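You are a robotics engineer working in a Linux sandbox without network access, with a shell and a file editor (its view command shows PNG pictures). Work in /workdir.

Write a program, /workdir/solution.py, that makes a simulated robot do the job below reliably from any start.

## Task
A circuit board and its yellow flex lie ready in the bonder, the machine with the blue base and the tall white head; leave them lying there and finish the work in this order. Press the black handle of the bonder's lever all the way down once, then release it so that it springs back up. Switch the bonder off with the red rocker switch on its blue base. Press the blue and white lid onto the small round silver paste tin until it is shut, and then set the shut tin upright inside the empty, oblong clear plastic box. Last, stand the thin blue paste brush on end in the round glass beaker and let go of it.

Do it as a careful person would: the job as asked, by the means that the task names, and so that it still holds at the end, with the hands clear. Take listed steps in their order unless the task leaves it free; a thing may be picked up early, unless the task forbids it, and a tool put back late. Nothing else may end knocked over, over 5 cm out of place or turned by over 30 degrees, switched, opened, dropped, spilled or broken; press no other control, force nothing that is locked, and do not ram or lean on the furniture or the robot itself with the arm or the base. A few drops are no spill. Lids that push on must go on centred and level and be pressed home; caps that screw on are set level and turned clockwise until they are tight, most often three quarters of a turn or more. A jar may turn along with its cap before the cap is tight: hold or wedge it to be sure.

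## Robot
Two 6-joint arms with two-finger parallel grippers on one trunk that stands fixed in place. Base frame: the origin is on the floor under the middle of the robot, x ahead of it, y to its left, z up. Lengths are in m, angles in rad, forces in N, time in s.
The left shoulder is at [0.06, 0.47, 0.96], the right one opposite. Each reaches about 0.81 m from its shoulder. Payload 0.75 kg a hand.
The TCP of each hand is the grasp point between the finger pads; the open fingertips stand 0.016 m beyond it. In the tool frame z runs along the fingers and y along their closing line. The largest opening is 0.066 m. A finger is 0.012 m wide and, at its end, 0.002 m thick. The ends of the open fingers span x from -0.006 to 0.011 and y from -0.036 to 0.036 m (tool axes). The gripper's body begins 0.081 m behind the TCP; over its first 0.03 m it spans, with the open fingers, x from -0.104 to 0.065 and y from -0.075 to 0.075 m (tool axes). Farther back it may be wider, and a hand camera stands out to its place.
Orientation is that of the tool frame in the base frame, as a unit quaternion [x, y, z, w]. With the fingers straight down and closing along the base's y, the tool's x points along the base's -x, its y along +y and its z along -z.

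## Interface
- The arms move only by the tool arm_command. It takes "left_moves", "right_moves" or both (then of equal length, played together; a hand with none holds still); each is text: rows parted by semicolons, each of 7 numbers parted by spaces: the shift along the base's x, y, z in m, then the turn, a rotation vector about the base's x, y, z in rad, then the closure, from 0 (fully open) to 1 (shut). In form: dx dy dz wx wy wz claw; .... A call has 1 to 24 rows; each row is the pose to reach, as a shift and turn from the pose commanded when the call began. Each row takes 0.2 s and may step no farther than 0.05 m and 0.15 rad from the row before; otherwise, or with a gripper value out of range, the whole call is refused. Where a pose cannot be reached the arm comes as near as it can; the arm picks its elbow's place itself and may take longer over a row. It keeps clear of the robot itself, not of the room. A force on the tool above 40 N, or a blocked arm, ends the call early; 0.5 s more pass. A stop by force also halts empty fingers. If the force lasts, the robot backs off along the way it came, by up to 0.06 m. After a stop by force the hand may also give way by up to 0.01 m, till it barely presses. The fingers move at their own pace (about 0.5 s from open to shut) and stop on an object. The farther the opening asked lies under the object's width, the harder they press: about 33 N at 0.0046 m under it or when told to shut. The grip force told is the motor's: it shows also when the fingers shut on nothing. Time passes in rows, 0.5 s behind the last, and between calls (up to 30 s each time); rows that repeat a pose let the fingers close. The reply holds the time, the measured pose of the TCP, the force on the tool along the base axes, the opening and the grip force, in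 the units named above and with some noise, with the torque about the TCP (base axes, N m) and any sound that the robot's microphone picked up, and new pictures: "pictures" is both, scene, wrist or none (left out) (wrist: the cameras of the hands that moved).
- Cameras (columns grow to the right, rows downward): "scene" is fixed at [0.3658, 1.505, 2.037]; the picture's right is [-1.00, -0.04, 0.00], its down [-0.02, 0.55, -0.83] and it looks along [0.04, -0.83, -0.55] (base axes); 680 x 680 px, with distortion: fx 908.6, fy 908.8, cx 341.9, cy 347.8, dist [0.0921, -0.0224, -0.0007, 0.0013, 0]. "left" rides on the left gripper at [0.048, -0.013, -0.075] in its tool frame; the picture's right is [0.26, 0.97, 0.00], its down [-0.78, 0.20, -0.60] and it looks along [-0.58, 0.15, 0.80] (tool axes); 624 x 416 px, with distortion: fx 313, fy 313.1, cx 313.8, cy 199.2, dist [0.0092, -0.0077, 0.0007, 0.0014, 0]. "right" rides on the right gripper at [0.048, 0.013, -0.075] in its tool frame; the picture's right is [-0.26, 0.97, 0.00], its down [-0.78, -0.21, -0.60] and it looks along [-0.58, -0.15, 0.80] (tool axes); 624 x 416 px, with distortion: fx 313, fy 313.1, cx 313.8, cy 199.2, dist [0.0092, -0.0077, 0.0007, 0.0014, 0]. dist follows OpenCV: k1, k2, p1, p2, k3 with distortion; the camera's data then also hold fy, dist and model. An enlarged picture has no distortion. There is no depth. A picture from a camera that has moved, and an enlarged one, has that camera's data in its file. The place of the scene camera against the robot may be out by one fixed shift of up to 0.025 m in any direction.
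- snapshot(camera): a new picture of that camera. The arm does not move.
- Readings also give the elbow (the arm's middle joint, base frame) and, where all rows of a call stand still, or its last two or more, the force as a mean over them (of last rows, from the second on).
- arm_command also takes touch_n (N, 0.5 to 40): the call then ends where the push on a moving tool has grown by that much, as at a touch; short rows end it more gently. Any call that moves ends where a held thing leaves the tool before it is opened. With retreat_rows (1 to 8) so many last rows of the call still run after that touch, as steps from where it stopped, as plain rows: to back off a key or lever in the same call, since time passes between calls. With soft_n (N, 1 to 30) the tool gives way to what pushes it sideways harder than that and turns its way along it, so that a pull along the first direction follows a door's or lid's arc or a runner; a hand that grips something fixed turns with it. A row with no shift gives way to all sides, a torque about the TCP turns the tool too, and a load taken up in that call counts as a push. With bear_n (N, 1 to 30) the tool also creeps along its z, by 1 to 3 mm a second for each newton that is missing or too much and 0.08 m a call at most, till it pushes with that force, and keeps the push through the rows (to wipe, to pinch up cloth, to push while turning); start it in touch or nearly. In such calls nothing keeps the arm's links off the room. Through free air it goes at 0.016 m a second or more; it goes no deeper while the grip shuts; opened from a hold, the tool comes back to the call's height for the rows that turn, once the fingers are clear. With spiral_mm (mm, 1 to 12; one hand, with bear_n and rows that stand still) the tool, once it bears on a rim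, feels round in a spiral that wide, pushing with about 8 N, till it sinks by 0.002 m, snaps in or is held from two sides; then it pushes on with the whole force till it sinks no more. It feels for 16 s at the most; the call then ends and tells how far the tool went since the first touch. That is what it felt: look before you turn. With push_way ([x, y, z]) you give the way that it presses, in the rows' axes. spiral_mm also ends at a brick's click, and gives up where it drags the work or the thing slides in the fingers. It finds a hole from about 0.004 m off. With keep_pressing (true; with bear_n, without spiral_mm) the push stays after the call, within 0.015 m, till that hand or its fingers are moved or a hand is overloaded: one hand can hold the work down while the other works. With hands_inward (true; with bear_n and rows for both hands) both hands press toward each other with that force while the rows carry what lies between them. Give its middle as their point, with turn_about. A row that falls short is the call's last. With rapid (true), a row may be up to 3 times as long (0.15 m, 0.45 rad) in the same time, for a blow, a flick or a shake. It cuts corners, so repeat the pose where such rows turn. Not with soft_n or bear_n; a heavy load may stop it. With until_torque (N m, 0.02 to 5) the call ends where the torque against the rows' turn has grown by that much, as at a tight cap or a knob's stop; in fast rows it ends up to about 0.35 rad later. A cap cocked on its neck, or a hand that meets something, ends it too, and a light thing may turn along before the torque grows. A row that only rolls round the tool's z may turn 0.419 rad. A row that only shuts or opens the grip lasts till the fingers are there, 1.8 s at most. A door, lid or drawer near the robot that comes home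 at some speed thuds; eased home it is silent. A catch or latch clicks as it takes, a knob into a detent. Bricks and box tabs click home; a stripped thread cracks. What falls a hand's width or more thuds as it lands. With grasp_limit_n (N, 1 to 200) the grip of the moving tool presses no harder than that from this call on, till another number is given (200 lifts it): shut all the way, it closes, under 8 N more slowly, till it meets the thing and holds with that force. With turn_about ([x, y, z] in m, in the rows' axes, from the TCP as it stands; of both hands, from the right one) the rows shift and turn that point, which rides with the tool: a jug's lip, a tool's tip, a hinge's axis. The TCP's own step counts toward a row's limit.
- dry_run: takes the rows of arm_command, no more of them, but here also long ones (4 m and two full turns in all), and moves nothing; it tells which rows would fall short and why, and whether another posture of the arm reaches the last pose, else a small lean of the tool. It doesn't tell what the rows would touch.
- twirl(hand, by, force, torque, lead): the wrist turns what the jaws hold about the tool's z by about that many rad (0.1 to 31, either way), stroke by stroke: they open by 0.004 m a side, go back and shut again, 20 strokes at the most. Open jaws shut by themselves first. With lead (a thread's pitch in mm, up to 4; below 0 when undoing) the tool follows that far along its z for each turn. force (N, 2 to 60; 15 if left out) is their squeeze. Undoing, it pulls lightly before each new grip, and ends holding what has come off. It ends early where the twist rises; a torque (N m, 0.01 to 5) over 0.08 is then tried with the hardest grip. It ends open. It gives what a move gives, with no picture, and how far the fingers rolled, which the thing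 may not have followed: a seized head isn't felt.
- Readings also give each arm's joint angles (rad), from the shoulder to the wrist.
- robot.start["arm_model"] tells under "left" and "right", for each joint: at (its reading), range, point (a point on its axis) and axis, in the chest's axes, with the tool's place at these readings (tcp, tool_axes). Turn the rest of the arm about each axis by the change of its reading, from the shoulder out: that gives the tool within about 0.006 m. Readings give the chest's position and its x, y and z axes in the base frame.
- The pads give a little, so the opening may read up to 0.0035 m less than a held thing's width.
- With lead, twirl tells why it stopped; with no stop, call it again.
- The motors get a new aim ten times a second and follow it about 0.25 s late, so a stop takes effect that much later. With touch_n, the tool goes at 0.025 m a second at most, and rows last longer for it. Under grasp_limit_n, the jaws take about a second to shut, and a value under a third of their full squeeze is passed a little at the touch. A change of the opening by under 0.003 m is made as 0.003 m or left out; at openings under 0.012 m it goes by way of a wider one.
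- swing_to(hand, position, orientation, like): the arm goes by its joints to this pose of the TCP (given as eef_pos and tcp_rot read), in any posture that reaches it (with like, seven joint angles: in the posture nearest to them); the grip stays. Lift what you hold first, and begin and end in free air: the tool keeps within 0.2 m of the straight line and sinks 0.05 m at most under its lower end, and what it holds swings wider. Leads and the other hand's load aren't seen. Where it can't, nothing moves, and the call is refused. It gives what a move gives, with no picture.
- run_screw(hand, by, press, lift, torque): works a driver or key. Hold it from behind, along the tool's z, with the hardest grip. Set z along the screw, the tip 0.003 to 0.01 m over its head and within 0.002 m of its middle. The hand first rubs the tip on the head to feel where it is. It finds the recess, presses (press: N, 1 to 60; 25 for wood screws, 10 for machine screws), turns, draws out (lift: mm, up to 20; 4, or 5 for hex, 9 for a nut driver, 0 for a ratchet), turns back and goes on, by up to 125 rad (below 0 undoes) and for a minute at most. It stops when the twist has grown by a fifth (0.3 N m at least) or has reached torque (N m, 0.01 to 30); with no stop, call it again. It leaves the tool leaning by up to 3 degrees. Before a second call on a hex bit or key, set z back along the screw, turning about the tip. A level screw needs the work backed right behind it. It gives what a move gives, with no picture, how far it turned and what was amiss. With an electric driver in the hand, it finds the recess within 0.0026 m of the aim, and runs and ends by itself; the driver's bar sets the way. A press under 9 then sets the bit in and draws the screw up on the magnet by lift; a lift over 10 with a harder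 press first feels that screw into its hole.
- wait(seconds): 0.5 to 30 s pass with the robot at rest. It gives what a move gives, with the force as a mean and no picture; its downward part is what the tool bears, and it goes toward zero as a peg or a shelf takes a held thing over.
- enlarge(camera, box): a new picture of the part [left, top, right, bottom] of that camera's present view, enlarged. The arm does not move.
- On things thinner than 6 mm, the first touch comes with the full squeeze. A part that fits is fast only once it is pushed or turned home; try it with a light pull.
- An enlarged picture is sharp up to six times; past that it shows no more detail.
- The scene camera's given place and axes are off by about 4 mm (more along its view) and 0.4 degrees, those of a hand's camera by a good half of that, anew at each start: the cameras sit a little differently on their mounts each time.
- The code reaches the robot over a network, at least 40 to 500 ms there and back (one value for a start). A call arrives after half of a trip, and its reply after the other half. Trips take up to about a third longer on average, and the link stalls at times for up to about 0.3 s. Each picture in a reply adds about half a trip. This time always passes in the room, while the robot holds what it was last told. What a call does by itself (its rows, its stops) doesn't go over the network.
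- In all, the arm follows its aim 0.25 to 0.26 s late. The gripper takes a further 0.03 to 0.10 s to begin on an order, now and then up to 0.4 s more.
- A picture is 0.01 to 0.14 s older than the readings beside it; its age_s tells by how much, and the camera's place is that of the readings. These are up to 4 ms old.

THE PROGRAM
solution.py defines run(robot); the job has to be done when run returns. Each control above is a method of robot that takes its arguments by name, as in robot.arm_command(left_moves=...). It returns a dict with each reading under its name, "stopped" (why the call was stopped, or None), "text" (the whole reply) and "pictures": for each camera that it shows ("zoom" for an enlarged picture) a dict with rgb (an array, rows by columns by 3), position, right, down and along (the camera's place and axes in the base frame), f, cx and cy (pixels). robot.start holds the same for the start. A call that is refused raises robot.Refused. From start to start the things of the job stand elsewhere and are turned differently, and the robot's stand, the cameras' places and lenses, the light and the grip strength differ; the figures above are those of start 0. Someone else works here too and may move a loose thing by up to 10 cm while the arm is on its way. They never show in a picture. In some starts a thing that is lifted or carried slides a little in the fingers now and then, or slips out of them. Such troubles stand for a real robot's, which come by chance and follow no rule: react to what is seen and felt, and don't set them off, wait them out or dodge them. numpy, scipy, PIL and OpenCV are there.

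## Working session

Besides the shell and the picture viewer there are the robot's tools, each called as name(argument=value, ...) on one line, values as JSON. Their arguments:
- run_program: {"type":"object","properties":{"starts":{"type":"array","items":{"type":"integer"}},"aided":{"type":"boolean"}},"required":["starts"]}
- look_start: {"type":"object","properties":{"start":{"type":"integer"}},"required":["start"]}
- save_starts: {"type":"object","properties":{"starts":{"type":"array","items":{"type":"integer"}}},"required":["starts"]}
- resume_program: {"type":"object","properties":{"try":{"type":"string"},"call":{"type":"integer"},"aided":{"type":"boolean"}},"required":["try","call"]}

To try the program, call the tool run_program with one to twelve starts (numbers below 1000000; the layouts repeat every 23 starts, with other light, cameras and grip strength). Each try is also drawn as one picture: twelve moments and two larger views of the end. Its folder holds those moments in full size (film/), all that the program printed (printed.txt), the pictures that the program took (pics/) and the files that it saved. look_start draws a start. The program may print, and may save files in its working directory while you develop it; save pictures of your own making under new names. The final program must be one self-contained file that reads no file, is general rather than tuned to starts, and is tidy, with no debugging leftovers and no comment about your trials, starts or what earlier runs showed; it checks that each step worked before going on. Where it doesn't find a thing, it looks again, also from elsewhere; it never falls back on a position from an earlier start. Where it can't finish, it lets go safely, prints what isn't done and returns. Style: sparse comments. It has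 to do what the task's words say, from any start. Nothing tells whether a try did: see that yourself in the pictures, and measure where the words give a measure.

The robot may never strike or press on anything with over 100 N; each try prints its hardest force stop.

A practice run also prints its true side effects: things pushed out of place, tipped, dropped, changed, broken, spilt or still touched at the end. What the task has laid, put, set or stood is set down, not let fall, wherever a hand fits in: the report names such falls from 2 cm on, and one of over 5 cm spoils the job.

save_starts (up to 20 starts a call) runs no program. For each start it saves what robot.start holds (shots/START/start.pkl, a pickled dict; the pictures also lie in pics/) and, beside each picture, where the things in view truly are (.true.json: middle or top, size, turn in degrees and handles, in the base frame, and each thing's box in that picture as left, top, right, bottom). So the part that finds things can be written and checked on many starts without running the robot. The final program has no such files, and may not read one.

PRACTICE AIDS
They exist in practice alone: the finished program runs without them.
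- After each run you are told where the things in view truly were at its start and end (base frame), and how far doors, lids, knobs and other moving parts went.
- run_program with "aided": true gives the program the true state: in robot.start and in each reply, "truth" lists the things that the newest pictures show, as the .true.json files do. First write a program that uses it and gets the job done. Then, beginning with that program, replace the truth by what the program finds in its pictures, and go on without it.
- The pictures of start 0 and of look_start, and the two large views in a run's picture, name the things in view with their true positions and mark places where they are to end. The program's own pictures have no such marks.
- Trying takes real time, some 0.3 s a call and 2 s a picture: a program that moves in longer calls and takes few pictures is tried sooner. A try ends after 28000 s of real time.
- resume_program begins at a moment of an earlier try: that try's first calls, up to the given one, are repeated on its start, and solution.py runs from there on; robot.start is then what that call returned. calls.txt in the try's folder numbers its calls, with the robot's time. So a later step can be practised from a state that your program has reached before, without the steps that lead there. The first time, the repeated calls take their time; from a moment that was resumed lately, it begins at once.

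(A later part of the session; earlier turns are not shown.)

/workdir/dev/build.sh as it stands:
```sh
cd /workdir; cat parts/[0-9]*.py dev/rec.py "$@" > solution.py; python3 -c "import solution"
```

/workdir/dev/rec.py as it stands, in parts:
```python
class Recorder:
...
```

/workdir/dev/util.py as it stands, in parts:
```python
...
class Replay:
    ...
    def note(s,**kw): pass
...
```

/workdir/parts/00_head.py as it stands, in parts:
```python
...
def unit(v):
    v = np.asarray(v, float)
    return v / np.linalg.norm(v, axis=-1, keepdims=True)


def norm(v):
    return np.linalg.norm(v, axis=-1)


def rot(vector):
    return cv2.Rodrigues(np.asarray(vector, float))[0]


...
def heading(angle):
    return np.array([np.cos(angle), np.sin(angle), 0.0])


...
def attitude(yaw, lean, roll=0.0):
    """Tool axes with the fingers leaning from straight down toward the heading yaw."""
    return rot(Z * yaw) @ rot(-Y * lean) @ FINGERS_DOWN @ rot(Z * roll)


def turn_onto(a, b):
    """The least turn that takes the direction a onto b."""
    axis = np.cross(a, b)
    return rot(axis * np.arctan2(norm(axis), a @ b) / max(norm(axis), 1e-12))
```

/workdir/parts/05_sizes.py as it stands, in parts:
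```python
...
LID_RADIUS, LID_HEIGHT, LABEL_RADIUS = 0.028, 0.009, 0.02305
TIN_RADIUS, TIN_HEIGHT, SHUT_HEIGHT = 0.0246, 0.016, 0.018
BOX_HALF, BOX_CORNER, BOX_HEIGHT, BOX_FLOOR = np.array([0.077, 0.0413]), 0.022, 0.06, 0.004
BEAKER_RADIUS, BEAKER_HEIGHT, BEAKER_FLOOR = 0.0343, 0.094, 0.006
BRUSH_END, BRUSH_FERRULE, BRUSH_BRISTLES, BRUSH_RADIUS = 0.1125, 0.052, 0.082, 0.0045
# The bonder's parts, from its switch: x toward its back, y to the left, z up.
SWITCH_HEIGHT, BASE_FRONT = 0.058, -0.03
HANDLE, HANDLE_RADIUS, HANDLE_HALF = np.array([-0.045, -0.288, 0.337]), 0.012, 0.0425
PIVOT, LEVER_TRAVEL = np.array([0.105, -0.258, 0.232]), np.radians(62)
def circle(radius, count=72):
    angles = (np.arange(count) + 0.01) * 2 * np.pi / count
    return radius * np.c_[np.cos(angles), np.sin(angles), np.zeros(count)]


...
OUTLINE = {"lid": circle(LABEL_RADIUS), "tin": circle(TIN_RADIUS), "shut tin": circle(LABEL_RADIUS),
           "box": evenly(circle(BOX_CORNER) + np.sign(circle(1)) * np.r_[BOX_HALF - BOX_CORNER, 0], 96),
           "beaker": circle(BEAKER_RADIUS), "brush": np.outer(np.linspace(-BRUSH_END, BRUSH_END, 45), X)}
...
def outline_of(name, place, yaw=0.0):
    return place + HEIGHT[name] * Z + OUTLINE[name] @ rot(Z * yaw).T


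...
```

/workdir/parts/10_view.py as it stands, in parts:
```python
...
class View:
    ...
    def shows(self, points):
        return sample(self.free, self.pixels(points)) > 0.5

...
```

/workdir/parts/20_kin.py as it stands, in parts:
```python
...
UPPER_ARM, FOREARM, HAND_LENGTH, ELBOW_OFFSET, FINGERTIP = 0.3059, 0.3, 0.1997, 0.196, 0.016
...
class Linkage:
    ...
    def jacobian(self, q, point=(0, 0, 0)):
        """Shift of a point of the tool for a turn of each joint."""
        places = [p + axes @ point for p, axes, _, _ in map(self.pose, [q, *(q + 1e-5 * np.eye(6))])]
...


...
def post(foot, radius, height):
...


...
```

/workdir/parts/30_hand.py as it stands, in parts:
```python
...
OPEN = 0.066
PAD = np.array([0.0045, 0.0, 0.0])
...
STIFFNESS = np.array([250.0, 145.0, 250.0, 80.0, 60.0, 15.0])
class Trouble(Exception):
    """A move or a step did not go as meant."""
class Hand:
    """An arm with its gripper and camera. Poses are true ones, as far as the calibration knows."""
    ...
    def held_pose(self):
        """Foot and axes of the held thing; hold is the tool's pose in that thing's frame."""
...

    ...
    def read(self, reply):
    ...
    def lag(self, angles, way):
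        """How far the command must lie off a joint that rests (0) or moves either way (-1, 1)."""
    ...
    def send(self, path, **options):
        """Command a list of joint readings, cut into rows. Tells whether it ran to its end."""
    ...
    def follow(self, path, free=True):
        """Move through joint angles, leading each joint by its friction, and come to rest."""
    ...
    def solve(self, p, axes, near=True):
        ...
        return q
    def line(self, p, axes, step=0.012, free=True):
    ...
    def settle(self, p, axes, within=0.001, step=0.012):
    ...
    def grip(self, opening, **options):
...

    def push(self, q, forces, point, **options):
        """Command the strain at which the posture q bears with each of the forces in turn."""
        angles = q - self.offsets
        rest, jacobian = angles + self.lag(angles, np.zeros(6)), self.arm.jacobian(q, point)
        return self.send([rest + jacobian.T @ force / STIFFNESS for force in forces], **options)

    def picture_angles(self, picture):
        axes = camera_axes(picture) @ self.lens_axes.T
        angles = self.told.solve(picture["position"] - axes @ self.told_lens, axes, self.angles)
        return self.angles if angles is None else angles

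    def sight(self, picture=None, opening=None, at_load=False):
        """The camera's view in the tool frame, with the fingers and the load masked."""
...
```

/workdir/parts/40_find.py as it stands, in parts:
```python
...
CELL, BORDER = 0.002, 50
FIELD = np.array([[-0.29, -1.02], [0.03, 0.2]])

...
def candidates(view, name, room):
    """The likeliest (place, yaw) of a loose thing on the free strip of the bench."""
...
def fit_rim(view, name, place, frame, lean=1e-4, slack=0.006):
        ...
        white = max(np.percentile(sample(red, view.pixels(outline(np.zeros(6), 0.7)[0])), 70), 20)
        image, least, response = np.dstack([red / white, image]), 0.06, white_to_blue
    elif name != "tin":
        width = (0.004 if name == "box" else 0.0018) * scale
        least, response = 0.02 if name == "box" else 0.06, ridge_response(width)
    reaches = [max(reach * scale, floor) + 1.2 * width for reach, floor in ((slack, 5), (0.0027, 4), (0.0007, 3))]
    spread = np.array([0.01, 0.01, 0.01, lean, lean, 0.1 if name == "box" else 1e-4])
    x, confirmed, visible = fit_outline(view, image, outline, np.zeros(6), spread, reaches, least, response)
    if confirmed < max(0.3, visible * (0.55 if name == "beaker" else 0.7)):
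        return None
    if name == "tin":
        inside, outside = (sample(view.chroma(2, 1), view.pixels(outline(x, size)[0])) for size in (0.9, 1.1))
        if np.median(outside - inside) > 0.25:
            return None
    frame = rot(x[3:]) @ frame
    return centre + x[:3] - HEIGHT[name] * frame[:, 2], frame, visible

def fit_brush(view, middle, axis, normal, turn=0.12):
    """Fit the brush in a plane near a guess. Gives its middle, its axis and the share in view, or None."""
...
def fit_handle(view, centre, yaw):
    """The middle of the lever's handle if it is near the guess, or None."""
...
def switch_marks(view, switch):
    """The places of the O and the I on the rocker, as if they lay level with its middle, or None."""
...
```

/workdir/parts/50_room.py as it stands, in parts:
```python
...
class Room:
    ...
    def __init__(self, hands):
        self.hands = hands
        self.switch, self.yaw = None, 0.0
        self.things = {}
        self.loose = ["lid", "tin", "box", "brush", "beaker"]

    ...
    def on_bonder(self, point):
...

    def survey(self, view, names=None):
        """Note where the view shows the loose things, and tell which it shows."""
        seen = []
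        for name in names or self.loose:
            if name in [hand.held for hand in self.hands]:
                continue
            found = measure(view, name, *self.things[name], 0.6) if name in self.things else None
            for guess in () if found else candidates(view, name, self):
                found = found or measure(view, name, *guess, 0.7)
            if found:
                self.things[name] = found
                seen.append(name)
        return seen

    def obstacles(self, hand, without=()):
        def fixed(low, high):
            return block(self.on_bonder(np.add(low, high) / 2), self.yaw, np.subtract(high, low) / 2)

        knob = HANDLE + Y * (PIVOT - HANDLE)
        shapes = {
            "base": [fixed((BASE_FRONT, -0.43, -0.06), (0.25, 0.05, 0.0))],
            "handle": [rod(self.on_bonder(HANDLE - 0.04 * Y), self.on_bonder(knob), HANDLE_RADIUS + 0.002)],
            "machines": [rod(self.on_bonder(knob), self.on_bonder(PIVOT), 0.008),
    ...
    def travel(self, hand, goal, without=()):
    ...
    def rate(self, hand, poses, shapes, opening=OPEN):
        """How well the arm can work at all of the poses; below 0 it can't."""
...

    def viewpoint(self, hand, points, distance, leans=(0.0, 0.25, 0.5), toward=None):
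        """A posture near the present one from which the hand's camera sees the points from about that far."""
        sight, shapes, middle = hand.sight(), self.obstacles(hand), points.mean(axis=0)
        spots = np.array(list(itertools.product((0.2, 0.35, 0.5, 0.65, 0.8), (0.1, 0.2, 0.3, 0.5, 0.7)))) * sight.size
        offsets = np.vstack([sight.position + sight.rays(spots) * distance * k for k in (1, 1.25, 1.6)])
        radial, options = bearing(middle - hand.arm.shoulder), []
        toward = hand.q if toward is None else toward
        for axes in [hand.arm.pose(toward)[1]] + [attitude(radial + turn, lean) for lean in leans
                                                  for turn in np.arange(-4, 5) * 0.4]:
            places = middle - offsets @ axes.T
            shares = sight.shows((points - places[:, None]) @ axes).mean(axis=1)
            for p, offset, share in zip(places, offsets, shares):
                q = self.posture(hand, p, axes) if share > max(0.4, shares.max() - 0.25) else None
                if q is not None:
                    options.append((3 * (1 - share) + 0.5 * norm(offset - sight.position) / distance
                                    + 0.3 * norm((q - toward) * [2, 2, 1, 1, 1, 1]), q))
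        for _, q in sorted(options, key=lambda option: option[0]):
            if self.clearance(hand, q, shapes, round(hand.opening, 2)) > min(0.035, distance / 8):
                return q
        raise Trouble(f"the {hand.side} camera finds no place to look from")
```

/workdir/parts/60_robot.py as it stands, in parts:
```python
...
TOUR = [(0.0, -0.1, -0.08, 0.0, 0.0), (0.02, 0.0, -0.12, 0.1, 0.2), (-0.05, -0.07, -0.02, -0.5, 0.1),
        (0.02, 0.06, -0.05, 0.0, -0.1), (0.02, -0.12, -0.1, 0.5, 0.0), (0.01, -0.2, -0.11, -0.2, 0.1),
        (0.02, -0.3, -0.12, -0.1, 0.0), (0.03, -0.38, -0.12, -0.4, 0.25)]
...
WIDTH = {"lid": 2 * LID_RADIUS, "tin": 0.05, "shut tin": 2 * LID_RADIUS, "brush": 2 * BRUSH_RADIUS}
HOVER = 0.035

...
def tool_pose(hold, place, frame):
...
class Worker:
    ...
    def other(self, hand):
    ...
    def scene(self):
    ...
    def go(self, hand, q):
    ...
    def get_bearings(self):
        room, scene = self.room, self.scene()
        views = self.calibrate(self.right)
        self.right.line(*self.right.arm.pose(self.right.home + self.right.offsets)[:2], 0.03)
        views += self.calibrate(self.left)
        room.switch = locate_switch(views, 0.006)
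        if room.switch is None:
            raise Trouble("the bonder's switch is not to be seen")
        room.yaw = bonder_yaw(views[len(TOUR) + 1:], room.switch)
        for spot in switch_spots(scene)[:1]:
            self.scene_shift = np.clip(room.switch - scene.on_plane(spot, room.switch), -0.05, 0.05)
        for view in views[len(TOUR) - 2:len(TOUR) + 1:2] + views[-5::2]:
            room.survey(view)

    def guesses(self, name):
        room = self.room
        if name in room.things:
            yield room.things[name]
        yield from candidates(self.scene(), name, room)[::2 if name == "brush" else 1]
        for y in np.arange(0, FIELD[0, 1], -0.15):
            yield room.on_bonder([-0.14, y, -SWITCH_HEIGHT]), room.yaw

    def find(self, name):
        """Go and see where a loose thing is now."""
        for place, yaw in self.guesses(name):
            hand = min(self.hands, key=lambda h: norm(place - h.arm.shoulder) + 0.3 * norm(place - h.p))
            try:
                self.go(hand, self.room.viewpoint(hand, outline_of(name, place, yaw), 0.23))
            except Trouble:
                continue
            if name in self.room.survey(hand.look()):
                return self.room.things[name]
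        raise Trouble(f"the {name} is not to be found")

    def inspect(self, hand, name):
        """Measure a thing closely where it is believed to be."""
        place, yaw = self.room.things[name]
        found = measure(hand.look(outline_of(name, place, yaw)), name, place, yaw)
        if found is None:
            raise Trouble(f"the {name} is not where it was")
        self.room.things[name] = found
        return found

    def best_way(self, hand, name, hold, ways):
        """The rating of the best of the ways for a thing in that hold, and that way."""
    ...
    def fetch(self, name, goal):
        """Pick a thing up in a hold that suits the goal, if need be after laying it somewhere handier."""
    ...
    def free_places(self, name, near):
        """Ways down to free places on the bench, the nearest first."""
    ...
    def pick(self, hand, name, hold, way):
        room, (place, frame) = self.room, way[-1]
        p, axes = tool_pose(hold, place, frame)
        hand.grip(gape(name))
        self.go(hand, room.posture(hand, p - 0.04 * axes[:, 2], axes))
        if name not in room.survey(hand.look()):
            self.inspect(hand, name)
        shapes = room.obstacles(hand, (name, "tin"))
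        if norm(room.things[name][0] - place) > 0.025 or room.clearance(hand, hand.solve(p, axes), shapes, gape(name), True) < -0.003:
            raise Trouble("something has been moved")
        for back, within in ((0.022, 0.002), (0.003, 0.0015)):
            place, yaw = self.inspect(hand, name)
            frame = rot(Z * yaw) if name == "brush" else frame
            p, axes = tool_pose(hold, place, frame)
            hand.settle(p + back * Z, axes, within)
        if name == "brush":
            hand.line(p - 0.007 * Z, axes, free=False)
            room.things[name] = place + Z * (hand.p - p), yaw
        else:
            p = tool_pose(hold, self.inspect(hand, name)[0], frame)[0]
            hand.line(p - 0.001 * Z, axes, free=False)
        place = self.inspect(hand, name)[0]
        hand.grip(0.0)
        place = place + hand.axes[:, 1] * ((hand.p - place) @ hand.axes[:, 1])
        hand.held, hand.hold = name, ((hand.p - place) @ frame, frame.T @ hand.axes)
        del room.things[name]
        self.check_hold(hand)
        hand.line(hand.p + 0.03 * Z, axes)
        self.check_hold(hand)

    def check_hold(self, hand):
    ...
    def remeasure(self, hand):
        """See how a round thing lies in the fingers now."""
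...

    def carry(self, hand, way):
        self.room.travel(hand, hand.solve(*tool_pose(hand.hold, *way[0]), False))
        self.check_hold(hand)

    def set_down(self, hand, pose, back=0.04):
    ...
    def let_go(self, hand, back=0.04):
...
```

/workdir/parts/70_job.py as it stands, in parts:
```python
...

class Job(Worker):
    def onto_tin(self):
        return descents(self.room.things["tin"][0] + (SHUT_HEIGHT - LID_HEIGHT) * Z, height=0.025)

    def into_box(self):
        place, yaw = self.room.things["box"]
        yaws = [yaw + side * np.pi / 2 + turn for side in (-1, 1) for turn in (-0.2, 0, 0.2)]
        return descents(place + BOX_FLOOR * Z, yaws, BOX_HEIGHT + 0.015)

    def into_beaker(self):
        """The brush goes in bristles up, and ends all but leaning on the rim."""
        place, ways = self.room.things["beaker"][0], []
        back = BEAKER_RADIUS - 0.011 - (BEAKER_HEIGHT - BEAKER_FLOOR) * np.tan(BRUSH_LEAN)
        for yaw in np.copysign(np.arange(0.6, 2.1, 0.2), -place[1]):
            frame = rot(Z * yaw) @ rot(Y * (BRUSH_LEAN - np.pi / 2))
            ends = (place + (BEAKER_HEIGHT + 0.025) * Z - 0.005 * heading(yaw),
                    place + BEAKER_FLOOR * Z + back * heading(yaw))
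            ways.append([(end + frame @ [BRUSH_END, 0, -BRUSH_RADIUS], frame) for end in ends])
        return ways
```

View /workdir/view/a.png

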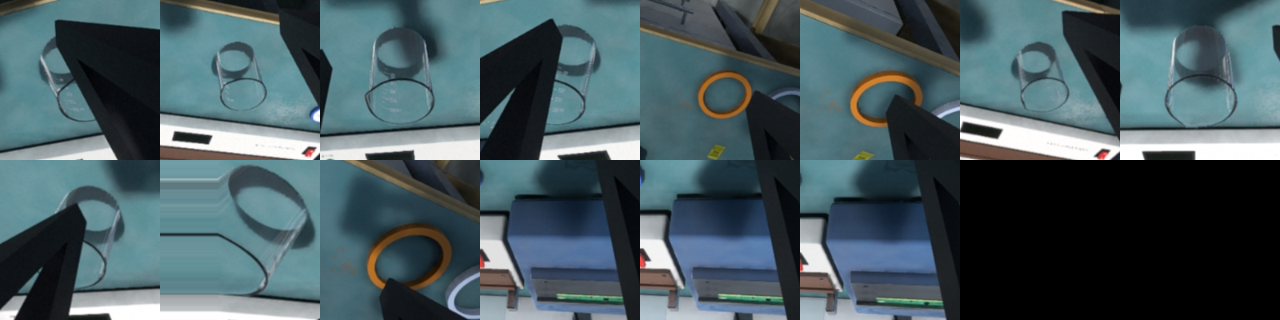

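```bash
cd /workdir && python3 - <<'E'
def sub(p,*pairs):
    s=open(p).read()
    for a,b in pairs:
        if isinstance(a,tuple):
            i=s.index(a[0]);j=s.index(a[1],i) if a[1] else len(s);s=s[:i]+b+s[j:]
        else:
            assert a in s,a
            s=s.replace(a,b)
    open(p,'w').write(s)
import inspect
open('dev/ed.py','w').write('''def sub(p,*pairs):
    p='/workdir/parts/'+p if '/' not in p else p
    s=open(p).read()
    for a,b in pairs:
        if isinstance(a,tuple):
            i=s.index(a[0]);j=s.index(a[1],i) if a[1] else len(s);s=s[:i]+b+s[j:]
        else:
            assert a in s,a
            s=s.replace(a,b)
    open(p,'w').write(s)
''')
sub('parts/05_sizes.py',('= 0.058, -0.03','= 0.055, -0.03'),('0.337','0.339'),('0.232','0.234'),('0.016, 0.018','0.016, 0.0185'))
sub('parts/40_find.py',('[0.03, 0.2]]','[-0.02, 0.1]]'),('visible * (0.55 if name == "beaker" else 0.7)','visible * (0.6 if name == "beaker" else 0.7)'))
sub('parts/30_hand.py',(('    def push(','    def picture_angles'),'''    def push(self, strains, point):
        """For each (posture, force) in turn, command the strain with which that point of the tool bears down."""
        return self.send([q - self.offsets + self.lag(q - self.offsets, np.zeros(6))
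                          - self.arm.jacobian(q, point)[2] * force / STIFFNESS for q, force in strains])

'''))
sub('parts/50_room.py',(('    def survey(','    def obstacles'),'''    def chart(self, views):
        """Put each loose thing where most of the views confirm it."""
        for name in self.loose:
            sightings = [measure(view, name, *guess, 0.7) for view in views for guess in candidates(view, name, self)[:2]]
            sightings = [sighting for sighting in sightings if sighting]
            support = [sum(found is not None and norm(found[0] - place) < 0.015
                           for found in (measure(view, name, place, yaw) for view in views)) for place, yaw in sightings]
            if max(support, default=0) > 1:
                self.things[name] = sightings[np.argmax(support)]

    def survey(self, view, sought=None):
        """Note where the view shows the loose things now, and tell which it shows."""
        seen = []
        for name in [name for name in self.loose if name in self.things or name == sought]:
            known = self.things.get(name)
            found = known and measure(view, name, *known, 0.5)
            for place, yaw in () if found else candidates(view, name, self):
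                if not known or norm(place - known[0]) < 0.15:
                    found = found or measure(view, name, place, yaw, 0.7)
            if found:
                self.things[name] = found
                seen.append(name)
        return seen

'''),
('leans=(0.0, 0.25, 0.5), toward=None):','leans=(0.0, 0.25, 0.5), toward=None, above=0.0):'),
('''                if q is not None:
                    options''','''                if q is not None and p[2] > self.height + above:
                    options'''))
sub('parts/60_robot.py',
('''        for view in views[len(TOUR) - 2:len(TOUR) + 1:2] + views[-5::2]:
            room.survey(view)
''','''        room.chart(views)
        for name in room.loose:
            if name not in room.things:
                self.find(name)
'''),
(('    def guesses','    def inspect'),'''    def guesses(self, name):
        room = self.room
        if name in room.things:
            yield room.things[name]
            room.things.pop(name, None)
        yield from candidates(self.scene(), name, room)[::2 if name == "brush" else 1]
        for y in np.arange(0, FIELD[0, 1], -0.15):
            yield room.on_bonder([-0.14, y, -SWITCH_HEIGHT]), room.yaw

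    def find(self, name):
        """Go and see where a loose thing is now; a new place has to be seen twice."""
        room = self.room
        for place, yaw in self.guesses(name):
            for distance in (0.24, 0.2):
                hand = min(self.hands, key=lambda h: norm(place - h.arm.shoulder) + 0.3 * norm(place - h.p))
                try:
                    self.go(hand, room.viewpoint(hand, outline_of(name, place, yaw), distance, above=OVER_ALL))
                    if name in room.survey(hand.look(), name):
                        guess, (place, yaw) = place, self.inspect(hand, name)
                        if norm(place - guess) < 0.02:
                            return place, yaw
                except Trouble:
                    continue
            room.things.pop(name, None)
        raise Trouble(f"the {name} is not to be found")

'''),
('HOVER = 0.035','HOVER, OVER_ALL = 0.035, BEAKER_HEIGHT + 0.035'),
('''    def carry(self''','''    def way_to(self, hand, goal):
        rating, way = self.best_way(hand, hand.held, hand.hold, goal())
        if rating < 0:
            raise Trouble(f"the {hand.held} cannot be brought to its place in this hold")
        return way

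    def bring(self, hand, name, goal, distance):
        """Carry the load to just over its place on or in the named thing, with a look at that on the way."""
        room = self.room
        for attempt in range(4):
            place, yaw = room.things[name]
            over = hand.solve(*tool_pose(hand.hold, *self.way_to(hand, goal)[0]), False)
            leans = () if name == "tin" and attempt < 2 else (0.0, 0.25, 0.5)
            try:
                room.travel(hand, room.viewpoint(hand, outline_of(name, place, yaw), distance, leans,
                                                 None if name == "beaker" else over))
            except Trouble:
                continue
            self.check_hold(hand)
            if name not in room.survey(hand.look()):
                room.travel(hand, room.viewpoint(hand, place + circle(0.1), 0.22))
                self.check_hold(hand)
                room.survey(hand.look())
            elif norm(self.inspect(hand, name)[0] - place) < 0.02:
                way = self.way_to(hand, goal)
                self.carry(hand, way)
                return way
        raise Trouble(f"the {name} is not where it was")

    def carry(self'''))
sub('parts/70_job.py',('''class Job(Worker):
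''','''class Job(Worker):
    def __init__(self, robot):
        super().__init__(robot)
        self.lever_pressed = False
        self.marks_when_on = None

    def nearest(self, point):
        return min(self.hands, key=lambda hand: norm(point - hand.arm.shoulder))

    def see_handle(self, hand, toward):
        room, rest = self.room, self.room.on_bonder(HANDLE)
        points = room.on_bonder(HANDLE + list(itertools.product([0], (-0.06, 0, 0.06), (-0.02, 0.02))))
        for distance in (0.18, 0.24, 0.14):
            self.go(hand, room.viewpoint(hand, points, distance, (0.6, 0.9, 1.2), toward))
            handle = fit_handle(hand.look(), rest, room.yaw)
            if handle is not None:
                return handle
        raise Trouble("the lever's handle is not seen in its raised place")

    def work_lever(self):
        room = self.room
        handle, sideways = room.on_bonder(HANDLE), heading(room.yaw + np.pi / 2)
        hand, lever = self.nearest(handle), handle - room.on_bonder(PIVOT)
        shapes, underside = room.obstacles(hand, ("handle", "other arm")), np.array([0.016, 0, -0.018])

        def pose(angle, axes):
            """The shut fingers lie across the top of the handle."""
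            top = handle - lever + rot(-sideways * angle) @ lever + HANDLE_RADIUS * Z
            return top - 0.01 * sideways - axes @ underside, axes

        def posture(angle):
            return hand.solve(*pose(angle, axes), False)

        axes = max((attitude(room.yaw + turn, np.pi / 2 - 0.2) for turn in np.arange(-6, 5) * 0.1),
                   key=lambda a: room.rate(hand, [pose(t, a) for t in np.linspace(-0.15, LEVER_TRAVEL, 9)], shapes, 0.0))
        top = pose(0, axes)[0]
        before = hand.solve(top + 0.02 * Z - 0.07 * axes[:, 2], axes, False)
        hand.grip(0.0)
        if not self.lever_pressed:
            handle = self.see_handle(hand, before)
            self.go(hand, before)
            hand.settle(pose(0, axes)[0] + 0.012 * Z, axes, 0.003)
            try:
                hand.follow([posture(angle) for angle in np.arange(0, 0.85, 0.04)], free=False)
                ramp = zip(np.linspace(0.85, LEVER_TRAVEL, 20), np.linspace(1, 10, 20))
                hand.push([(posture(angle), force) for angle, force in ramp], underside)
                for force in (14, 18, 22, 26):
                    height = hand.p[2]
                    hand.push([(posture(LEVER_TRAVEL), force)] * 3, underside)
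                    if force > 14 and abs(hand.p[2] - height) < 0.001 and height < pose(LEVER_TRAVEL, axes)[0][2] + 0.01:
                        self.lever_pressed = True
                        break
                hand.push([(posture(LEVER_TRAVEL), force) for force in (12, 8, 4, 0)], underside)
            finally:
                hand.follow([posture(angle) for angle in np.arange(LEVER_TRAVEL, -0.12, -0.04)
                             if angle < 0 or pose(angle, axes)[0][2] > hand.p[2]] + [before], free=False)
        if not self.lever_pressed:
            raise Trouble("the lever did not come to its stop")
        self.see_handle(hand, before)

    def switch_off(self):
        room, hand = self.room, self.nearest(self.room.switch)
        face, tip = room.switch + 0.003 * Z, PAD + FINGERTIP * Z
        shapes = room.obstacles(hand, ("base", "other arm"))
        axes = max((attitude(room.yaw + turn, lean) for turn in (0, -0.3, 0.3) for lean in (0.15, 0.3, 0.45)),
                   key=lambda a: room.rate(hand, [(face - a @ (tip + back * Z), a) for back in (0, 0.04)], shapes) - 3 * a[2, 2])
        over = face - axes @ (tip + 0.04 * Z)

        def read_marks():
            for back in (0, 0.02, 0.04):
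                hand.settle(over - back * axes[:, 2], axes, 0.003)
                hand.grip(OPEN)
                marks = switch_marks(hand.look(face + circle(0.025)), face)
                if marks:
                    return marks[0], marks[1] - marks[0]
            raise Trouble("the marks on the switch are not to be seen")

        self.go(hand, room.posture(hand, over, axes))
        off, toward_on = read_marks()
        self.marks_when_on = self.marks_when_on or norm(toward_on)
        for inward in (0.001, -0.002, 0.004):
            p = off + inward * unit(toward_on) - axes @ tip
            hand.grip(0.0)
            hand.settle(p + 0.012 * Z, axes, 0.0015)
            hand.heard = ""
            hand.line(p - 0.004 * Z, axes, 0.004, free=False)
            hand.push([(hand.q, force) for force in (2, 4, 6, 8, 8, 8, 4, 0)], tip)
            hand.line(p + 0.015 * Z, axes, free=False)
            off, toward_on = read_marks()
            if "click" in hand.heard or norm(toward_on) > 1.1 * self.marks_when_on:
                return
        raise Trouble("the switch did not go over")

    def shut_tin(self):
        room = self.room
        self.find("tin")
        hand = self.fetch("lid", self.onto_tin)
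        for _ in range(3):
            self.remeasure(hand)
            seat, frame = self.bring(hand, "tin", self.onto_tin, 0.13)[-1]
            self.line_up(hand, seat + 0.012 * Z, frame, 0.0008)
            if self.press_home(hand, seat, frame):
                self.let_go(hand)
                del room.things["lid"]
                room.things["shut tin"] = room.things.pop("tin")
                room.loose = ["shut tin", "box", "brush", "beaker"]
                return
            hand.line(hand.p + 0.03 * Z, hand.axes, free=False)
            self.check_hold(hand)
        raise Trouble("the lid does not go home")

    def line_up(self, hand, place, frame, within):
        for _ in range(4):
            self.check_hold(hand)
            self.remeasure(hand)
            if norm((hand.held_pose[0] - place) * [1, 1, 0.3]) < within:
                return
            hand.settle(*tool_pose(hand.hold, place, frame), 0.8 * within)

    def press_home(self, hand, seat, frame):
        hand.heard = ""
        hand.line(*tool_pose(hand.hold, seat, frame), 0.004, free=False)
        q, middle = hand.q, (LID_HEIGHT * Z - hand.hold[0]) @ hand.hold[1]
        for force in (5, 10, 15, 20, 25):
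            snapped = "snap" in hand.heard
            if not hand.push([(q, force - 2.5), (q, force), (q, force)], middle) or snapped:
                break
        hand.push([(q, share * force) for share in (0.5, 0.25, 0.1)], middle)
        self.check_hold(hand)
        self.remeasure(hand)
        place, axes = hand.held_pose
        slack = 0.004 if "snap" in hand.heard else 0.0015
        return abs(place[2] - seat[2]) < slack and norm(axes[:2, 2]) < slack / LID_RADIUS

    def tin_in_box(self):
        (box, yaw), (tin, _) = self.room.things["box"], self.room.things["shut tin"]
        return np.all(np.abs((tin - box) @ rot(Z * yaw)) < np.r_[BOX_HALF - 0.015, 0.02])

    def box_tin(self):
        self.find("box")
        self.find("shut tin")
        if self.tin_in_box():
            return
        hand = self.fetch("shut tin", self.into_box)
        self.remeasure(hand)
        self.bring(hand, "box", self.into_box, 0.17)
        self.inspect(hand, "box")
        over, floor = self.way_to(hand, self.into_box)
        self.line_up(hand, *over, 0.002)
        self.set_down(hand, floor, 0.085)
        self.inspect(hand, "shut tin")
        self.inspect(hand, "box")
        if not self.tin_in_box():
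            raise Trouble("the tin is not in the box")

    def see_brush(self, watcher, middle, frame):
        """The pose of the raised brush in its plane, with a new look at the beaker as well."""
        room = self.room
        points = np.vstack([outline_of("beaker", *room.things["beaker"]), middle + OUTLINE["brush"] @ frame.T])
        for distance in (0.33, 0.4, 0.28):
            if watcher.sight().shows((points - watcher.p) @ watcher.axes).mean() < 0.95 or distance != 0.33 or norm(watcher.p - middle) > 0.45:
                room.travel(watcher, room.viewpoint(watcher, points, distance, (0.3, 0.5, 0.7, 0.9), above=OVER_ALL))
            seen = room.survey(watcher.look())
            view = watcher.look(points)
            beaker = measure(view, "beaker", *room.things["beaker"])
            fit = fit_brush(view, middle + BRUSH_RADIUS * frame[:, 2], frame[:, 0], frame[:, 1], 0.5)
            if fit and (beaker or "beaker" in seen):
                room.things["beaker"] = beaker or room.things["beaker"]
                frame = turn_onto(frame[:, 0], fit[1]) @ frame
                return fit[0] - BRUSH_RADIUS * frame[:, 2], frame
        raise Trouble("the brush and the beaker are not seen together")

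    def brush_in_beaker(self, middle, frame):
        foot = self.room.things["beaker"][0]
        at_rim = middle + frame[:, 0] * (foot[2] + BEAKER_HEIGHT - middle[2]) / frame[2, 0]
        return norm((at_rim - foot)[:2]) < BEAKER_RADIUS + 0.015 and middle[2] - BRUSH_END * frame[2, 0] < foot[2] + 0.02

    def stand_brush(self):
        self.find("beaker")
        hand = self.fetch("brush", self.into_beaker)
        watcher = self.other(hand)

        def watch():
            self.check_hold(hand)
            place, frame = self.see_brush(watcher, *hand.held_pose)
            hand.hold = (hand.p - place) @ frame, frame.T @ hand.axes

        self.bring(hand, "beaker", self.into_beaker, 0.18)
        for _ in range(3):
            watch()
            over, bottom = self.way_to(hand, self.into_beaker)
            if norm(hand.held_pose[0] - over[0]) > 0.03:
                self.carry(hand, [over])
                continue
            hand.settle(*tool_pose(hand.hold, *over), 0.003)
            hand.line(*tool_pose(hand.hold, *bottom), 0.008, free=False)
            watch()
            if self.brush_in_beaker(*hand.held_pose):
                pose = hand.held_pose
                self.let_go(hand, 0.06)
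                if self.brush_in_beaker(*self.see_brush(watcher, *pose)):
                    self.room.standing = True
                    return
                raise Trouble("the brush did not stay in the beaker")
            hand.line(*tool_pose(hand.hold, *over))
        raise Trouble("the brush does not go into the beaker")

'''))
open('parts/70_job.py','a').write('''
    def recover(self):
        """Set down what is held, and lift the hands off the bench."""
        for hand in self.hands:
            if hand.held:
                self.put_aside(hand)
            if hand.p[2] < self.room.height + 0.04:
                hand.grip(min(hand.opening + 0.02, OPEN))
                hand.line(hand.p - 0.04 * hand.axes[:, 2], hand.axes, free=False)

    def put_aside(self, hand):
        if hand.held_pose[0][2] < self.room.height + 0.025:
            hand.line(hand.p + 0.03 * Z, hand.axes, free=False)
        self.check_hold(hand)
        for ways in self.free_places(hand.held, hand.p):
            rating, way = self.best_way(hand, hand.held, hand.hold, ways)
            if rating > 0:
                self.carry(hand, way)
                self.set_down(hand, way[-1])
                return
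        raise Trouble(f"there is no place to set the {hand.held} down")


def attempt(robot, action, times, between=None):
    for _ in range(times):
        try:
            action()
            return True
        except (Trouble, robot.Refused) as trouble:
            print(f"Trouble: {trouble}")
            if between:
                attempt(robot, between, 3)
    return False


def run(robot):
    job = Job(robot)
    steps = [("find the things", job.get_bearings), ("press and release the lever", job.work_lever),
             ("switch the bonder off", job.switch_off), ("shut the tin", job.shut_tin),
             ("set the tin in the box", job.box_tin), ("stand the brush in the beaker", job.stand_brush)]
    while steps and attempt(robot, steps[0][1], 5, job.recover):
        steps.pop(0)
    for hand in job.hands if job.room.switch is not None else ():
        attempt(robot, functools.partial(job.park, hand), 2)
    print("Not done: " + "; ".join(label for label, _ in steps) if steps else "All steps are done.")
''')
sub('parts/50_room.py',('''        self.loose =''','''        self.standing = False
        self.loose ='''),('''            if name == "brush":
                shapes''','''            if name == "brush" and self.standing:
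                shapes[name] = [post(place, 0.04, 2 * BRUSH_END)]
            elif name == "brush":
                shapes'''))
E
cat > dev/trace.py <<'E'


def _trace():
    import time
    out = open('trace.txt', 'w'); depth = [0]
    np.set_printoptions(precision=1, suppress=True, linewidth=200)
    def fmt(v):
        if isinstance(v, Hand): return v.side
        if isinstance(v, np.ndarray): return str(v * 1000) if v.shape == (3,) else ('q' + ','.join('%.2f' % x for x in v) if v.shape == (6,) else 'x' + str(v[:, 0] * 100) + 'z' + str(v[:, 2] * 100) if v.shape == (3, 3) else '.')
        if isinstance(v, (tuple, list)): return '(' + ' '.join(map(fmt, v[:5])) + ')'
        if isinstance(v, (float, np.floating)): return '%.3f' % v
        if isinstance(v, (str, bool, int, np.bool_)) or v is None: return str(v)
        return '.'
    def wrap_(cls, name):
        f = getattr(cls, name)
        def g(self, *a, **k):
            print(' ' * depth[0] + f'[{_rec[0].n}] {name}', *map(fmt, a), file=out, flush=True); depth[0] += 1
            try:
                r = f(self, *a, **k)
                h = a[0] if a and isinstance(a[0], Hand) and a[0].held else None
                if r is not None or h: print(' ' * depth[0] + f'-> {fmt(r)}', *(('held', fmt(h.held_pose), 'hold', fmt(h.hold[0]), h.opening, h.heard) if h else ()), file=out, flush=True)
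                return r
            except Exception as e:
                print(' ' * depth[0] + f'!! [{_rec[0].n}] {e!r}', file=out, flush=True); raise
            finally: depth[0] -= 1
        setattr(cls, name, g)
    quiet = ('other', 'nearest', 'best_way', 'workable', 'guesses', 'free_places', 'onto_tin', 'into_box', 'into_beaker', 'check_hold', 'park', 'go', 'scene', 'way_to')
    for cls in (Worker, Job):
        for name, f in list(vars(cls).items()):
            if callable(f) and name[0] != '_' and name not in quiet: wrap_(cls, name)
    wrap_(Room, 'survey'); wrap_(Room, 'travel')
    look = Hand.look
    def look2(self, *a, **k):
        v = look(self, *a, **k); _rec[0].note(view=self.side, position=v.position, axes=v.axes, free=np.packbits(v.free > 0), things=dict(_rec[1].room.things), switch=_rec[1].room.switch,
            yaw=_rec[1].room.yaw, hands=[{k: x for k, x in vars(h).items() if k not in ('robot', 'told', 'arm')} | {'shoulder': h.arm.shoulder} for h in _rec[1].hands]); return v
    Hand.look = look2
    init = Job.__init__
    def init2(self, robot): init(self, robot); _rec.append(self)
    Job.__init__ = init2


_rec, _run = [], run


def run(robot):
    _rec.append(Recorder(robot)); _trace(); _run(_rec[0])
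E
sh dev/build.sh dev/trace.py
```

```text
(no output)
```

run_program(starts=[1,4,6], aided=true)

```text
start 1: the program ran to its end; ended at 615 s after 291 calls; force stops 0; side effects: none; picture: runs/010_start1/film.png
truly, at the start (base frame, m): bonder lever middle [0.638, 0.165, 1.205], turned to -0.0 degrees (shut 0.0, open 62.0); bonder heater switch middle [0.625, 0.44, 0.906], turned to 9.0 degrees (shut -9.0, open 9.0); bonding paste tin middle [0.465, 0.136, 0.858], turned 163.0 degrees; chip box top [0.472, 0.286, 0.854], turned -118.0 degrees; paste brush middle [0.425, -0.083, 0.855], turned 65.0 degrees; lab beaker middle [0.45, -0.282, 0.897], turned 64.0 degrees; heat tape roll middle [0.44, 0.61, 0.855], turned -90.0 degrees; lidded parts box middle [0.472, 0.286, 0.88], turned -118.0 degrees; clear tape roll middle [0.44, 0.73, 0.856], turned -90.0 degrees; curled end of the flex middle [0.562, 0.651, 0.851], turned to 1.3 degrees (shut 0.0, open 80.0); test button middle [0.656, -0.425, 0.894], slid to -0.0 (shut 0.0, open 0.003); middle of the flex middle [0.575, 0.65, 0.85], turned to 0.0 degrees (shut 0.0, open 80.0)
truly, at the end (base frame, m): bonder lever middle [0.638, 0.165, 1.205], turned to -0.0 degrees (shut 0.0, open 62.0); bonder heater switch middle [0.625, 0.44, 0.906], turned to -9.0 degrees (shut -9.0, open 9.0); chip box top [0.472, 0.286, 0.854], turned -118.0 degrees; paste brush middle [0.46, -0.409, 0.855], turned -119.0 degrees; lab beaker middle [0.45, -0.282, 0.897], turned 64.0 degrees; lidded parts box middle [0.472, 0.286, 0.88], turned -118.0 degrees; paste tin lid middle [0.472, 0.285, 0.869], turned 5.0 degrees; test button middle [0.656, -0.425, 0.894], slid to -0.0 (shut 0.0, open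 0.003)
truly, parts that move: bonder lever turns from 0 (shut) to 62 (open) degrees: -0 at the start, -0 to 62 on the way, -0 at the end; bonder heater switch turns from -9 (shut) to 9 (open) degrees: 9 at the start, -9 to 9 on the way, -9 at the end; curled end of the flex turns from 0 (shut) to 80 (open) degrees: 1.3 at the start, 1.3 to 1.3 on the way, 1.3 at the end; test button slides from 0 (shut) to 3 (open) mm: -0 at the start, -0 to -0 on the way, -0 at the end; middle of the flex turns from 0 (shut) to 80 (open) degrees: 0 at the start, 0 to 0 on the way, 0 at the end; preheater dial turns from 0 (shut) to 270 (open) degrees: 0 at the start, 0 to 0 on the way, 0 at the end; tester power switch turns from -9 (shut) to 9 (open) degrees: -9 at the start, -9 to -9 on the way, -9 at the end; bonder head slides from 0 (shut) to 43 (open) mm: 0 at the start, 0 to 43 on the way, 0 at the end
Trouble: the brush is not in the fingers
Trouble: the brush is not where it was
Trouble: the beaker is not where it was
Trouble: the brush and the beaker are not seen together
Trouble: the right arm finds no clear way
Trouble: the right arm finds no clear way
Trouble: the right arm finds no clear way
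Trouble: the brush is not to be found
Not done: stand the brush in the beaker

start 4: the program ran to its end; ended at 845 s after 533 calls; force stops 1, the hardest at 40 N; side effects: beaker tipped; beaker was pushed out of place; picture: runs/010_start4/film.png
truly, at the start (base frame, m): bonder lever middle [0.588, 0.165, 1.205], turned to -0.0 degrees (shut 0.0, open 62.0); bonder heater switch middle [0.575, 0.44, 0.906], turned to 9.0 degrees (shut -9.0, open 9.0); bonding paste tin middle [0.461, 0.141, 0.858], turned 34.0 degrees; chip box top [0.42, 0.291, 0.854], turned -74.0 degrees; paste brush middle [0.421, -0.027, 0.855], turned 96.0 degrees; lab beaker middle [0.43, -0.267, 0.897], turned 157.0 degrees; heat tape roll middle [0.39, 0.61, 0.855], turned -90.0 degrees; lidded parts box middle [0.42, 0.291, 0.88], turned -74.0 degrees; test button middle [0.606, -0.425, 0.894], slid to -0.0 (shut 0.0, open 0.003); clear tape roll middle [0.39, 0.73, 0.856], turned -90.0 degrees; curled end of the flex middle [0.512, 0.651, 0.851], turned to 1.3 degrees (shut 0.0, open 80.0); middle of the flex middle [0.525, 0.65, 0.85], turned to 0.0 degrees (shut 0.0, open 80.0); driver flex middle [0.538, 0.649, 0.85], turned 175.0 degrees; bonder head middle [0.66, 0.25, 1.021], slid to 0.0 (shut 0.0, open 0.043)
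truly, at the end (base frame, m): bonder lever middle [0.588, 0.165, 1.205], turned to -0.0 degrees (shut 0.0, open 62.0); bonder heater switch middle [0.575, 0.44, 0.906], turned to -9.0 degrees (shut -9.0, open 9.0); chip box top [0.42, 0.291, 0.854], turned -74.0 degrees; paste brush middle [0.426, -0.3, 0.854], turned 120.0 degrees; lab beaker middle [0.358, -0.308, 0.886], turned 124.0 degrees; test button middle [0.606, -0.425, 0.894], slid to -0.0 (shut 0.0, open 0.003); board tester middle [0.655, -0.235, 0.885], turned -90.0 degrees; tester lid middle [0.728, -0.235, 0.947], turned to 100.0 degrees (shut 0.0, open 100.0); tester power switch middle [0.605, -0.035, 0.896], turned to -9.0 degrees (shut -9.0, open 9.0); lidded parts box middle [0.42, 0.291, 0.88], turned -74.0 degrees; paste tin lid middle [0.42, 0.289, 0.869], turned 65.0 degrees; bonder head middle [0.66, 0.25, 1.021], slid to 0.0 (shut 0.0, open 0.043); board tester cord middle [0.841, -0.379, 0.864]
truly, parts that move: bonder lever turns from 0 (shut) to 62 (open) degrees: -0 at the start, -0 to 62 on the way, -0 at the end; bonder heater switch turns from -9 (shut) to 9 (open) degrees: 9 at the start, -9 to 9 on the way, -9 at the end; test button slides from 0 (shut) to 3 (open) mm: -0 at the start, -0 to -0 on the way, -0 at the end; curled end of the flex turns from 0 (shut) to 80 (open) degrees: 1.3 at the start, 1.3 to 1.3 on the way, 1.3 at the end; middle of the flex turns from 0 (shut) to 80 (open) degrees: 0 at the start, 0 to 0 on the way, 0 at the end; bonder head slides from 0 (shut) to 43 (open) mm: 0 at the start, 0 to 43 on the way, 0 at the end; preheater dial turns from 0 (shut) to 270 (open) degrees: 0 at the start, 0 to 0 on the way, 0 at the end; tester lid turns from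 0 (shut) to 100 (open) degrees: 100 at the start, 100 to 100 on the way, 100 at the end
Trouble: the lid cannot be brought to its place in this hold
Trouble: the lid cannot be brought to its place in this hold
Trouble: the box is not where it was
Trouble: the brush and the beaker are not seen together
Trouble: the brush and the beaker are not seen together
Trouble: the right fingers were stopped by a force
Trouble: the brush and the beaker are not seen together
Trouble: the brush and the beaker are not seen together
Trouble: a pose is out of the right arm's reach
Not done: stand the brush in the beaker

start 6: the program ran to its end; ended at 468 s after 275 calls; force stops 0; side effects: paste tin/cap is still touched; picture: runs/010_start6/film.png
truly, at the start (base frame, m): bonder lever middle [0.538, 0.215, 1.205], turned to -0.0 degrees (shut 0.0, open 62.0); bonder heater switch middle [0.525, 0.49, 0.906], turned to 9.0 degrees (shut -9.0, open 9.0); bonding paste tin middle [0.38, 0.121, 0.858], turned 169.0 degrees; chip box top [0.352, 0.273, 0.854], turned -128.0 degrees; paste brush middle [0.375, -0.072, 0.855], turned 2.0 degrees; lab beaker middle [0.364, -0.177, 0.897], turned -167.0 degrees; lidded parts box middle [0.352, 0.273, 0.88], turned -128.0 degrees; heat tape roll middle [0.34, 0.66, 0.855], turned -90.0 degrees; bonder head middle [0.61, 0.3, 1.021], slid to 0.0 (shut 0.0, open 0.043); test button middle [0.556, -0.375, 0.894], slid to -0.0 (shut 0.0, open 0.003); hot bar middle [0.61, 0.3, 0.976], slid to -0.0 (shut 0.0, open 0.003); driver flex middle [0.592, 0.313, 0.913], turned -90.0 degrees; preheater dial middle [0.511, -0.7, 0.884], turned to 0.0 degrees (shut 0.0, open 270.0); middle of the flex middle [0.592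, 0.3, 0.913], turned to 0.0 degrees (shut 0.0, open 80.0); curled end of the flex middle [0.592, 0.287, 0.915], turned to 1.3 degrees (shut 0.0, open 80.0); clear tape roll middle [0.34, 0.78, 0.856], turned -90.0 degrees
truly, at the end (base frame, m): bonder lever middle [0.538, 0.215, 1.205], turned to -0.0 degrees (shut 0.0, open 62.0); bonder heater switch middle [0.525, 0.49, 0.906], turned to -9.0 degrees (shut -9.0, open 9.0); bonding paste tin middle [0.299, 0.471, 1.148], turned -143.0 degrees; chip box top [0.352, 0.273, 0.854], turned -128.0 degrees; paste brush middle [0.375, -0.072, 0.855], turned 2.0 degrees; lab beaker middle [0.364, -0.177, 0.897], turned -167.0 degrees; paste tin lid middle [0.298, 0.471, 1.155], turned 14.0 degrees; lidded parts box middle [0.352, 0.273, 0.88], turned -128.0 degrees; heat tape roll middle [0.34, 0.66, 0.855], turned -90.0 degrees; bonder head middle [0.61, 0.3, 1.021], slid to 0.0 (shut 0.0, open 0.043); test button middle [0.556, -0.375, 0.894], slid to -0.0 (shut 0.0, open 0.003); hot bar middle [0.61, 0.3, 0.976], slid to -0.0 (shut 0.0, open 0.003); driver flex middle [0.592, 0.313, 0.913], turned -90.0 degrees; preheater dial middle [0.511, -0.7, 0.884], turned to 0.0 degrees (shut 0.0, open 270.0); middle of the flex middle [0.592, 0.3, 0.913], turned to 0.0 degrees (shut 0.0, open 80.0); curled end of the flex middle [0.592, 0.287, 0.915], turned to 1.3 degrees (shut 0.0, open 80.0)
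truly, parts that move: bonder lever turns from 0 (shut) to 62 (open) degrees: -0 at the start, -0 to 62 on the way, -0 at the end; bonder heater switch turns from -9 (shut) to 9 (open) degrees: 9 at the start, -9 to 9 on the way, -9 at the end; bonder head slides from 0 (shut) to 43 (open) mm: 0 at the start, 0 to 43 on the way, 0 at the end; test button slides from 0 (shut) to 3 (open) mm: -0 at the start, -0 to -0 on the way, -0 at the end; hot bar slides from 0 (shut) to 3 (open) mm: -0 at the start, -0 to 0.9 on the way, -0 at the end; preheater dial turns from 0 (shut) to 270 (open) degrees: 0 at the start, 0 to 0 on the way, 0 at the end; middle of the flex turns from 0 (shut) to 80 (open) degrees: 0 at the start, 0 to 0 on the way, 0 at the end; curled end of the flex turns from 0 (shut) to 80 (open) degrees: 1.3 at the start, 1.3 to 1.3 on the way, 1.3 at the end
Trouble: the box is not where it was
Trouble: the left arm finds no clear way
Trouble: the left arm finds no clear way
Trouble: the left arm finds no clear way
Trouble: the shut tin is not to be found
Trouble: the box is not where it was
Trouble: the left arm finds no clear way
Trouble: the left arm finds no clear way
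Trouble: the left arm finds no clear way
Trouble: the shut tin is not to be found
Trouble: the box is not where it was
Trouble: the left arm finds no clear way
Trouble: the left arm finds no clear way
Trouble: the left arm finds no clear way
Not done: set the tin in the box; stand the brush in the beaker
```

```bash
cd /workdir
grep -v -e travel -e survey runs/010_start1/trace.txt | cut -c1-150 | awk '/stand_brush/{f=1} f' | head -70
```

```text
[142] stand_brush
 [142] find beaker
   -> (beaker)
  [145] inspect right beaker
   -> ([ 452.5 -281.9  852.5] 0.017)
  -> ([ 452.5 -281.9  852.5] 0.017)
 [146] fetch brush .
  [146] find brush
    -> (shut tin brush)
   [148] inspect right brush
    -> ([436.7 -73.3 848.9] 1.115)
   -> ([436.7 -73.3 848.9] 1.115)
  [149] pick right brush ([26.5  0.  16. ] x[-100.    0.    0.]z[   0.    0. -100.]) (([436.7 -73.3 883.9] x[44.  89.8  0. ]z[  0.   0. 100.]) ([436.7
    -> ()
   [152] inspect right brush
    -> ([434.9 -76.9 848.9] 1.115)
   [153] inspect right brush
    -> ([435.8 -77.3 848.9] 1.130)
   [156] inspect right brush
    -> ([435.8 -75.1 848.9] 1.130)
   [159] inspect right brush
    -> ([434.1 -78.7 852.8] 1.130)
   -> None held ([433.3 -79.  884.1] x[43.1 90.2 -1.8]z[  1.3   1.3 100. ]) hold [33.1  0.2 16.3] 0.0076 
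  -> right
 [162] bring right beaker . 0.180
   !! [163] Trouble('the right arm was stopped by a force')
   -> None held ([ 437.8 -174.  1046.4] x[99.9  3.8 -1.8]z[  1.9  -0.7 100. ]) hold [33.1  0.2 16.3] 0.0 
  [164] forget_load right
  !! [164] Trouble('the brush is not in the fingers')
 !! [164] Trouble('the brush is not in the fingers')
[164] recover
[164] stand_brush
 [164] find beaker
   -> (beaker)
  [166] inspect right beaker
   -> ([ 453.7 -279.1  854.7] 0.017)
  -> ([ 453.7 -279.1  854.7] 0.017)
 [167] fetch brush .
  [167] find brush
    -> ()
    -> ()
    -> (brush)
   [174] inspect right brush
    -> ([ 446.2 -108.7  848.9] 0.556)
    -> (brush)
   [177] inspect right brush
    -> ([ 445.7 -107.9  848.9] 0.571)
   -> ([ 445.7 -107.9  848.9] 0.571)
  [178] pick right brush ([26.5  0.  16. ] x[-100.    0.    0.]z[   0.    0. -100.]) (([ 445.7 -107.9  883.9] x[84.1 54.1  0. ]z[  0.   0. 100.]) ([ 4
    -> ()
   [181] inspect right brush
    !! [182] Trouble('the brush is not where it was')
   !! [182] Trouble('the brush is not where it was')
  !! [182] Trouble('the brush is not where it was')
 !! [182] Trouble('the brush is not where it was')
[182] recover
[182] stand_brush
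 [182] find beaker
   -> (brush beaker)
  [184] inspect right beaker
   -> ([ 453.7 -279.   854.6] 0.017)
  -> ([ 453.7 -279.   854.6] 0.017)
 [185] fetch brush .
  [185] find brush
    -> (brush)
   [187] inspect right brush
    -> ([ 468.1 -183.6  848.9] 0.017)
   -> ([ 468.1 -183.6  848.9] 0.017)
  [188] pick right brush ([19.6  0.  17.5] x[ 95.5  -0.  -29.6]z[-29.6   0.  -95.5]) (([ 468.1 -183.6  883.9] x[100.    1.7   0. ]z[  0.   0. 100.]) (
    -> ()
```

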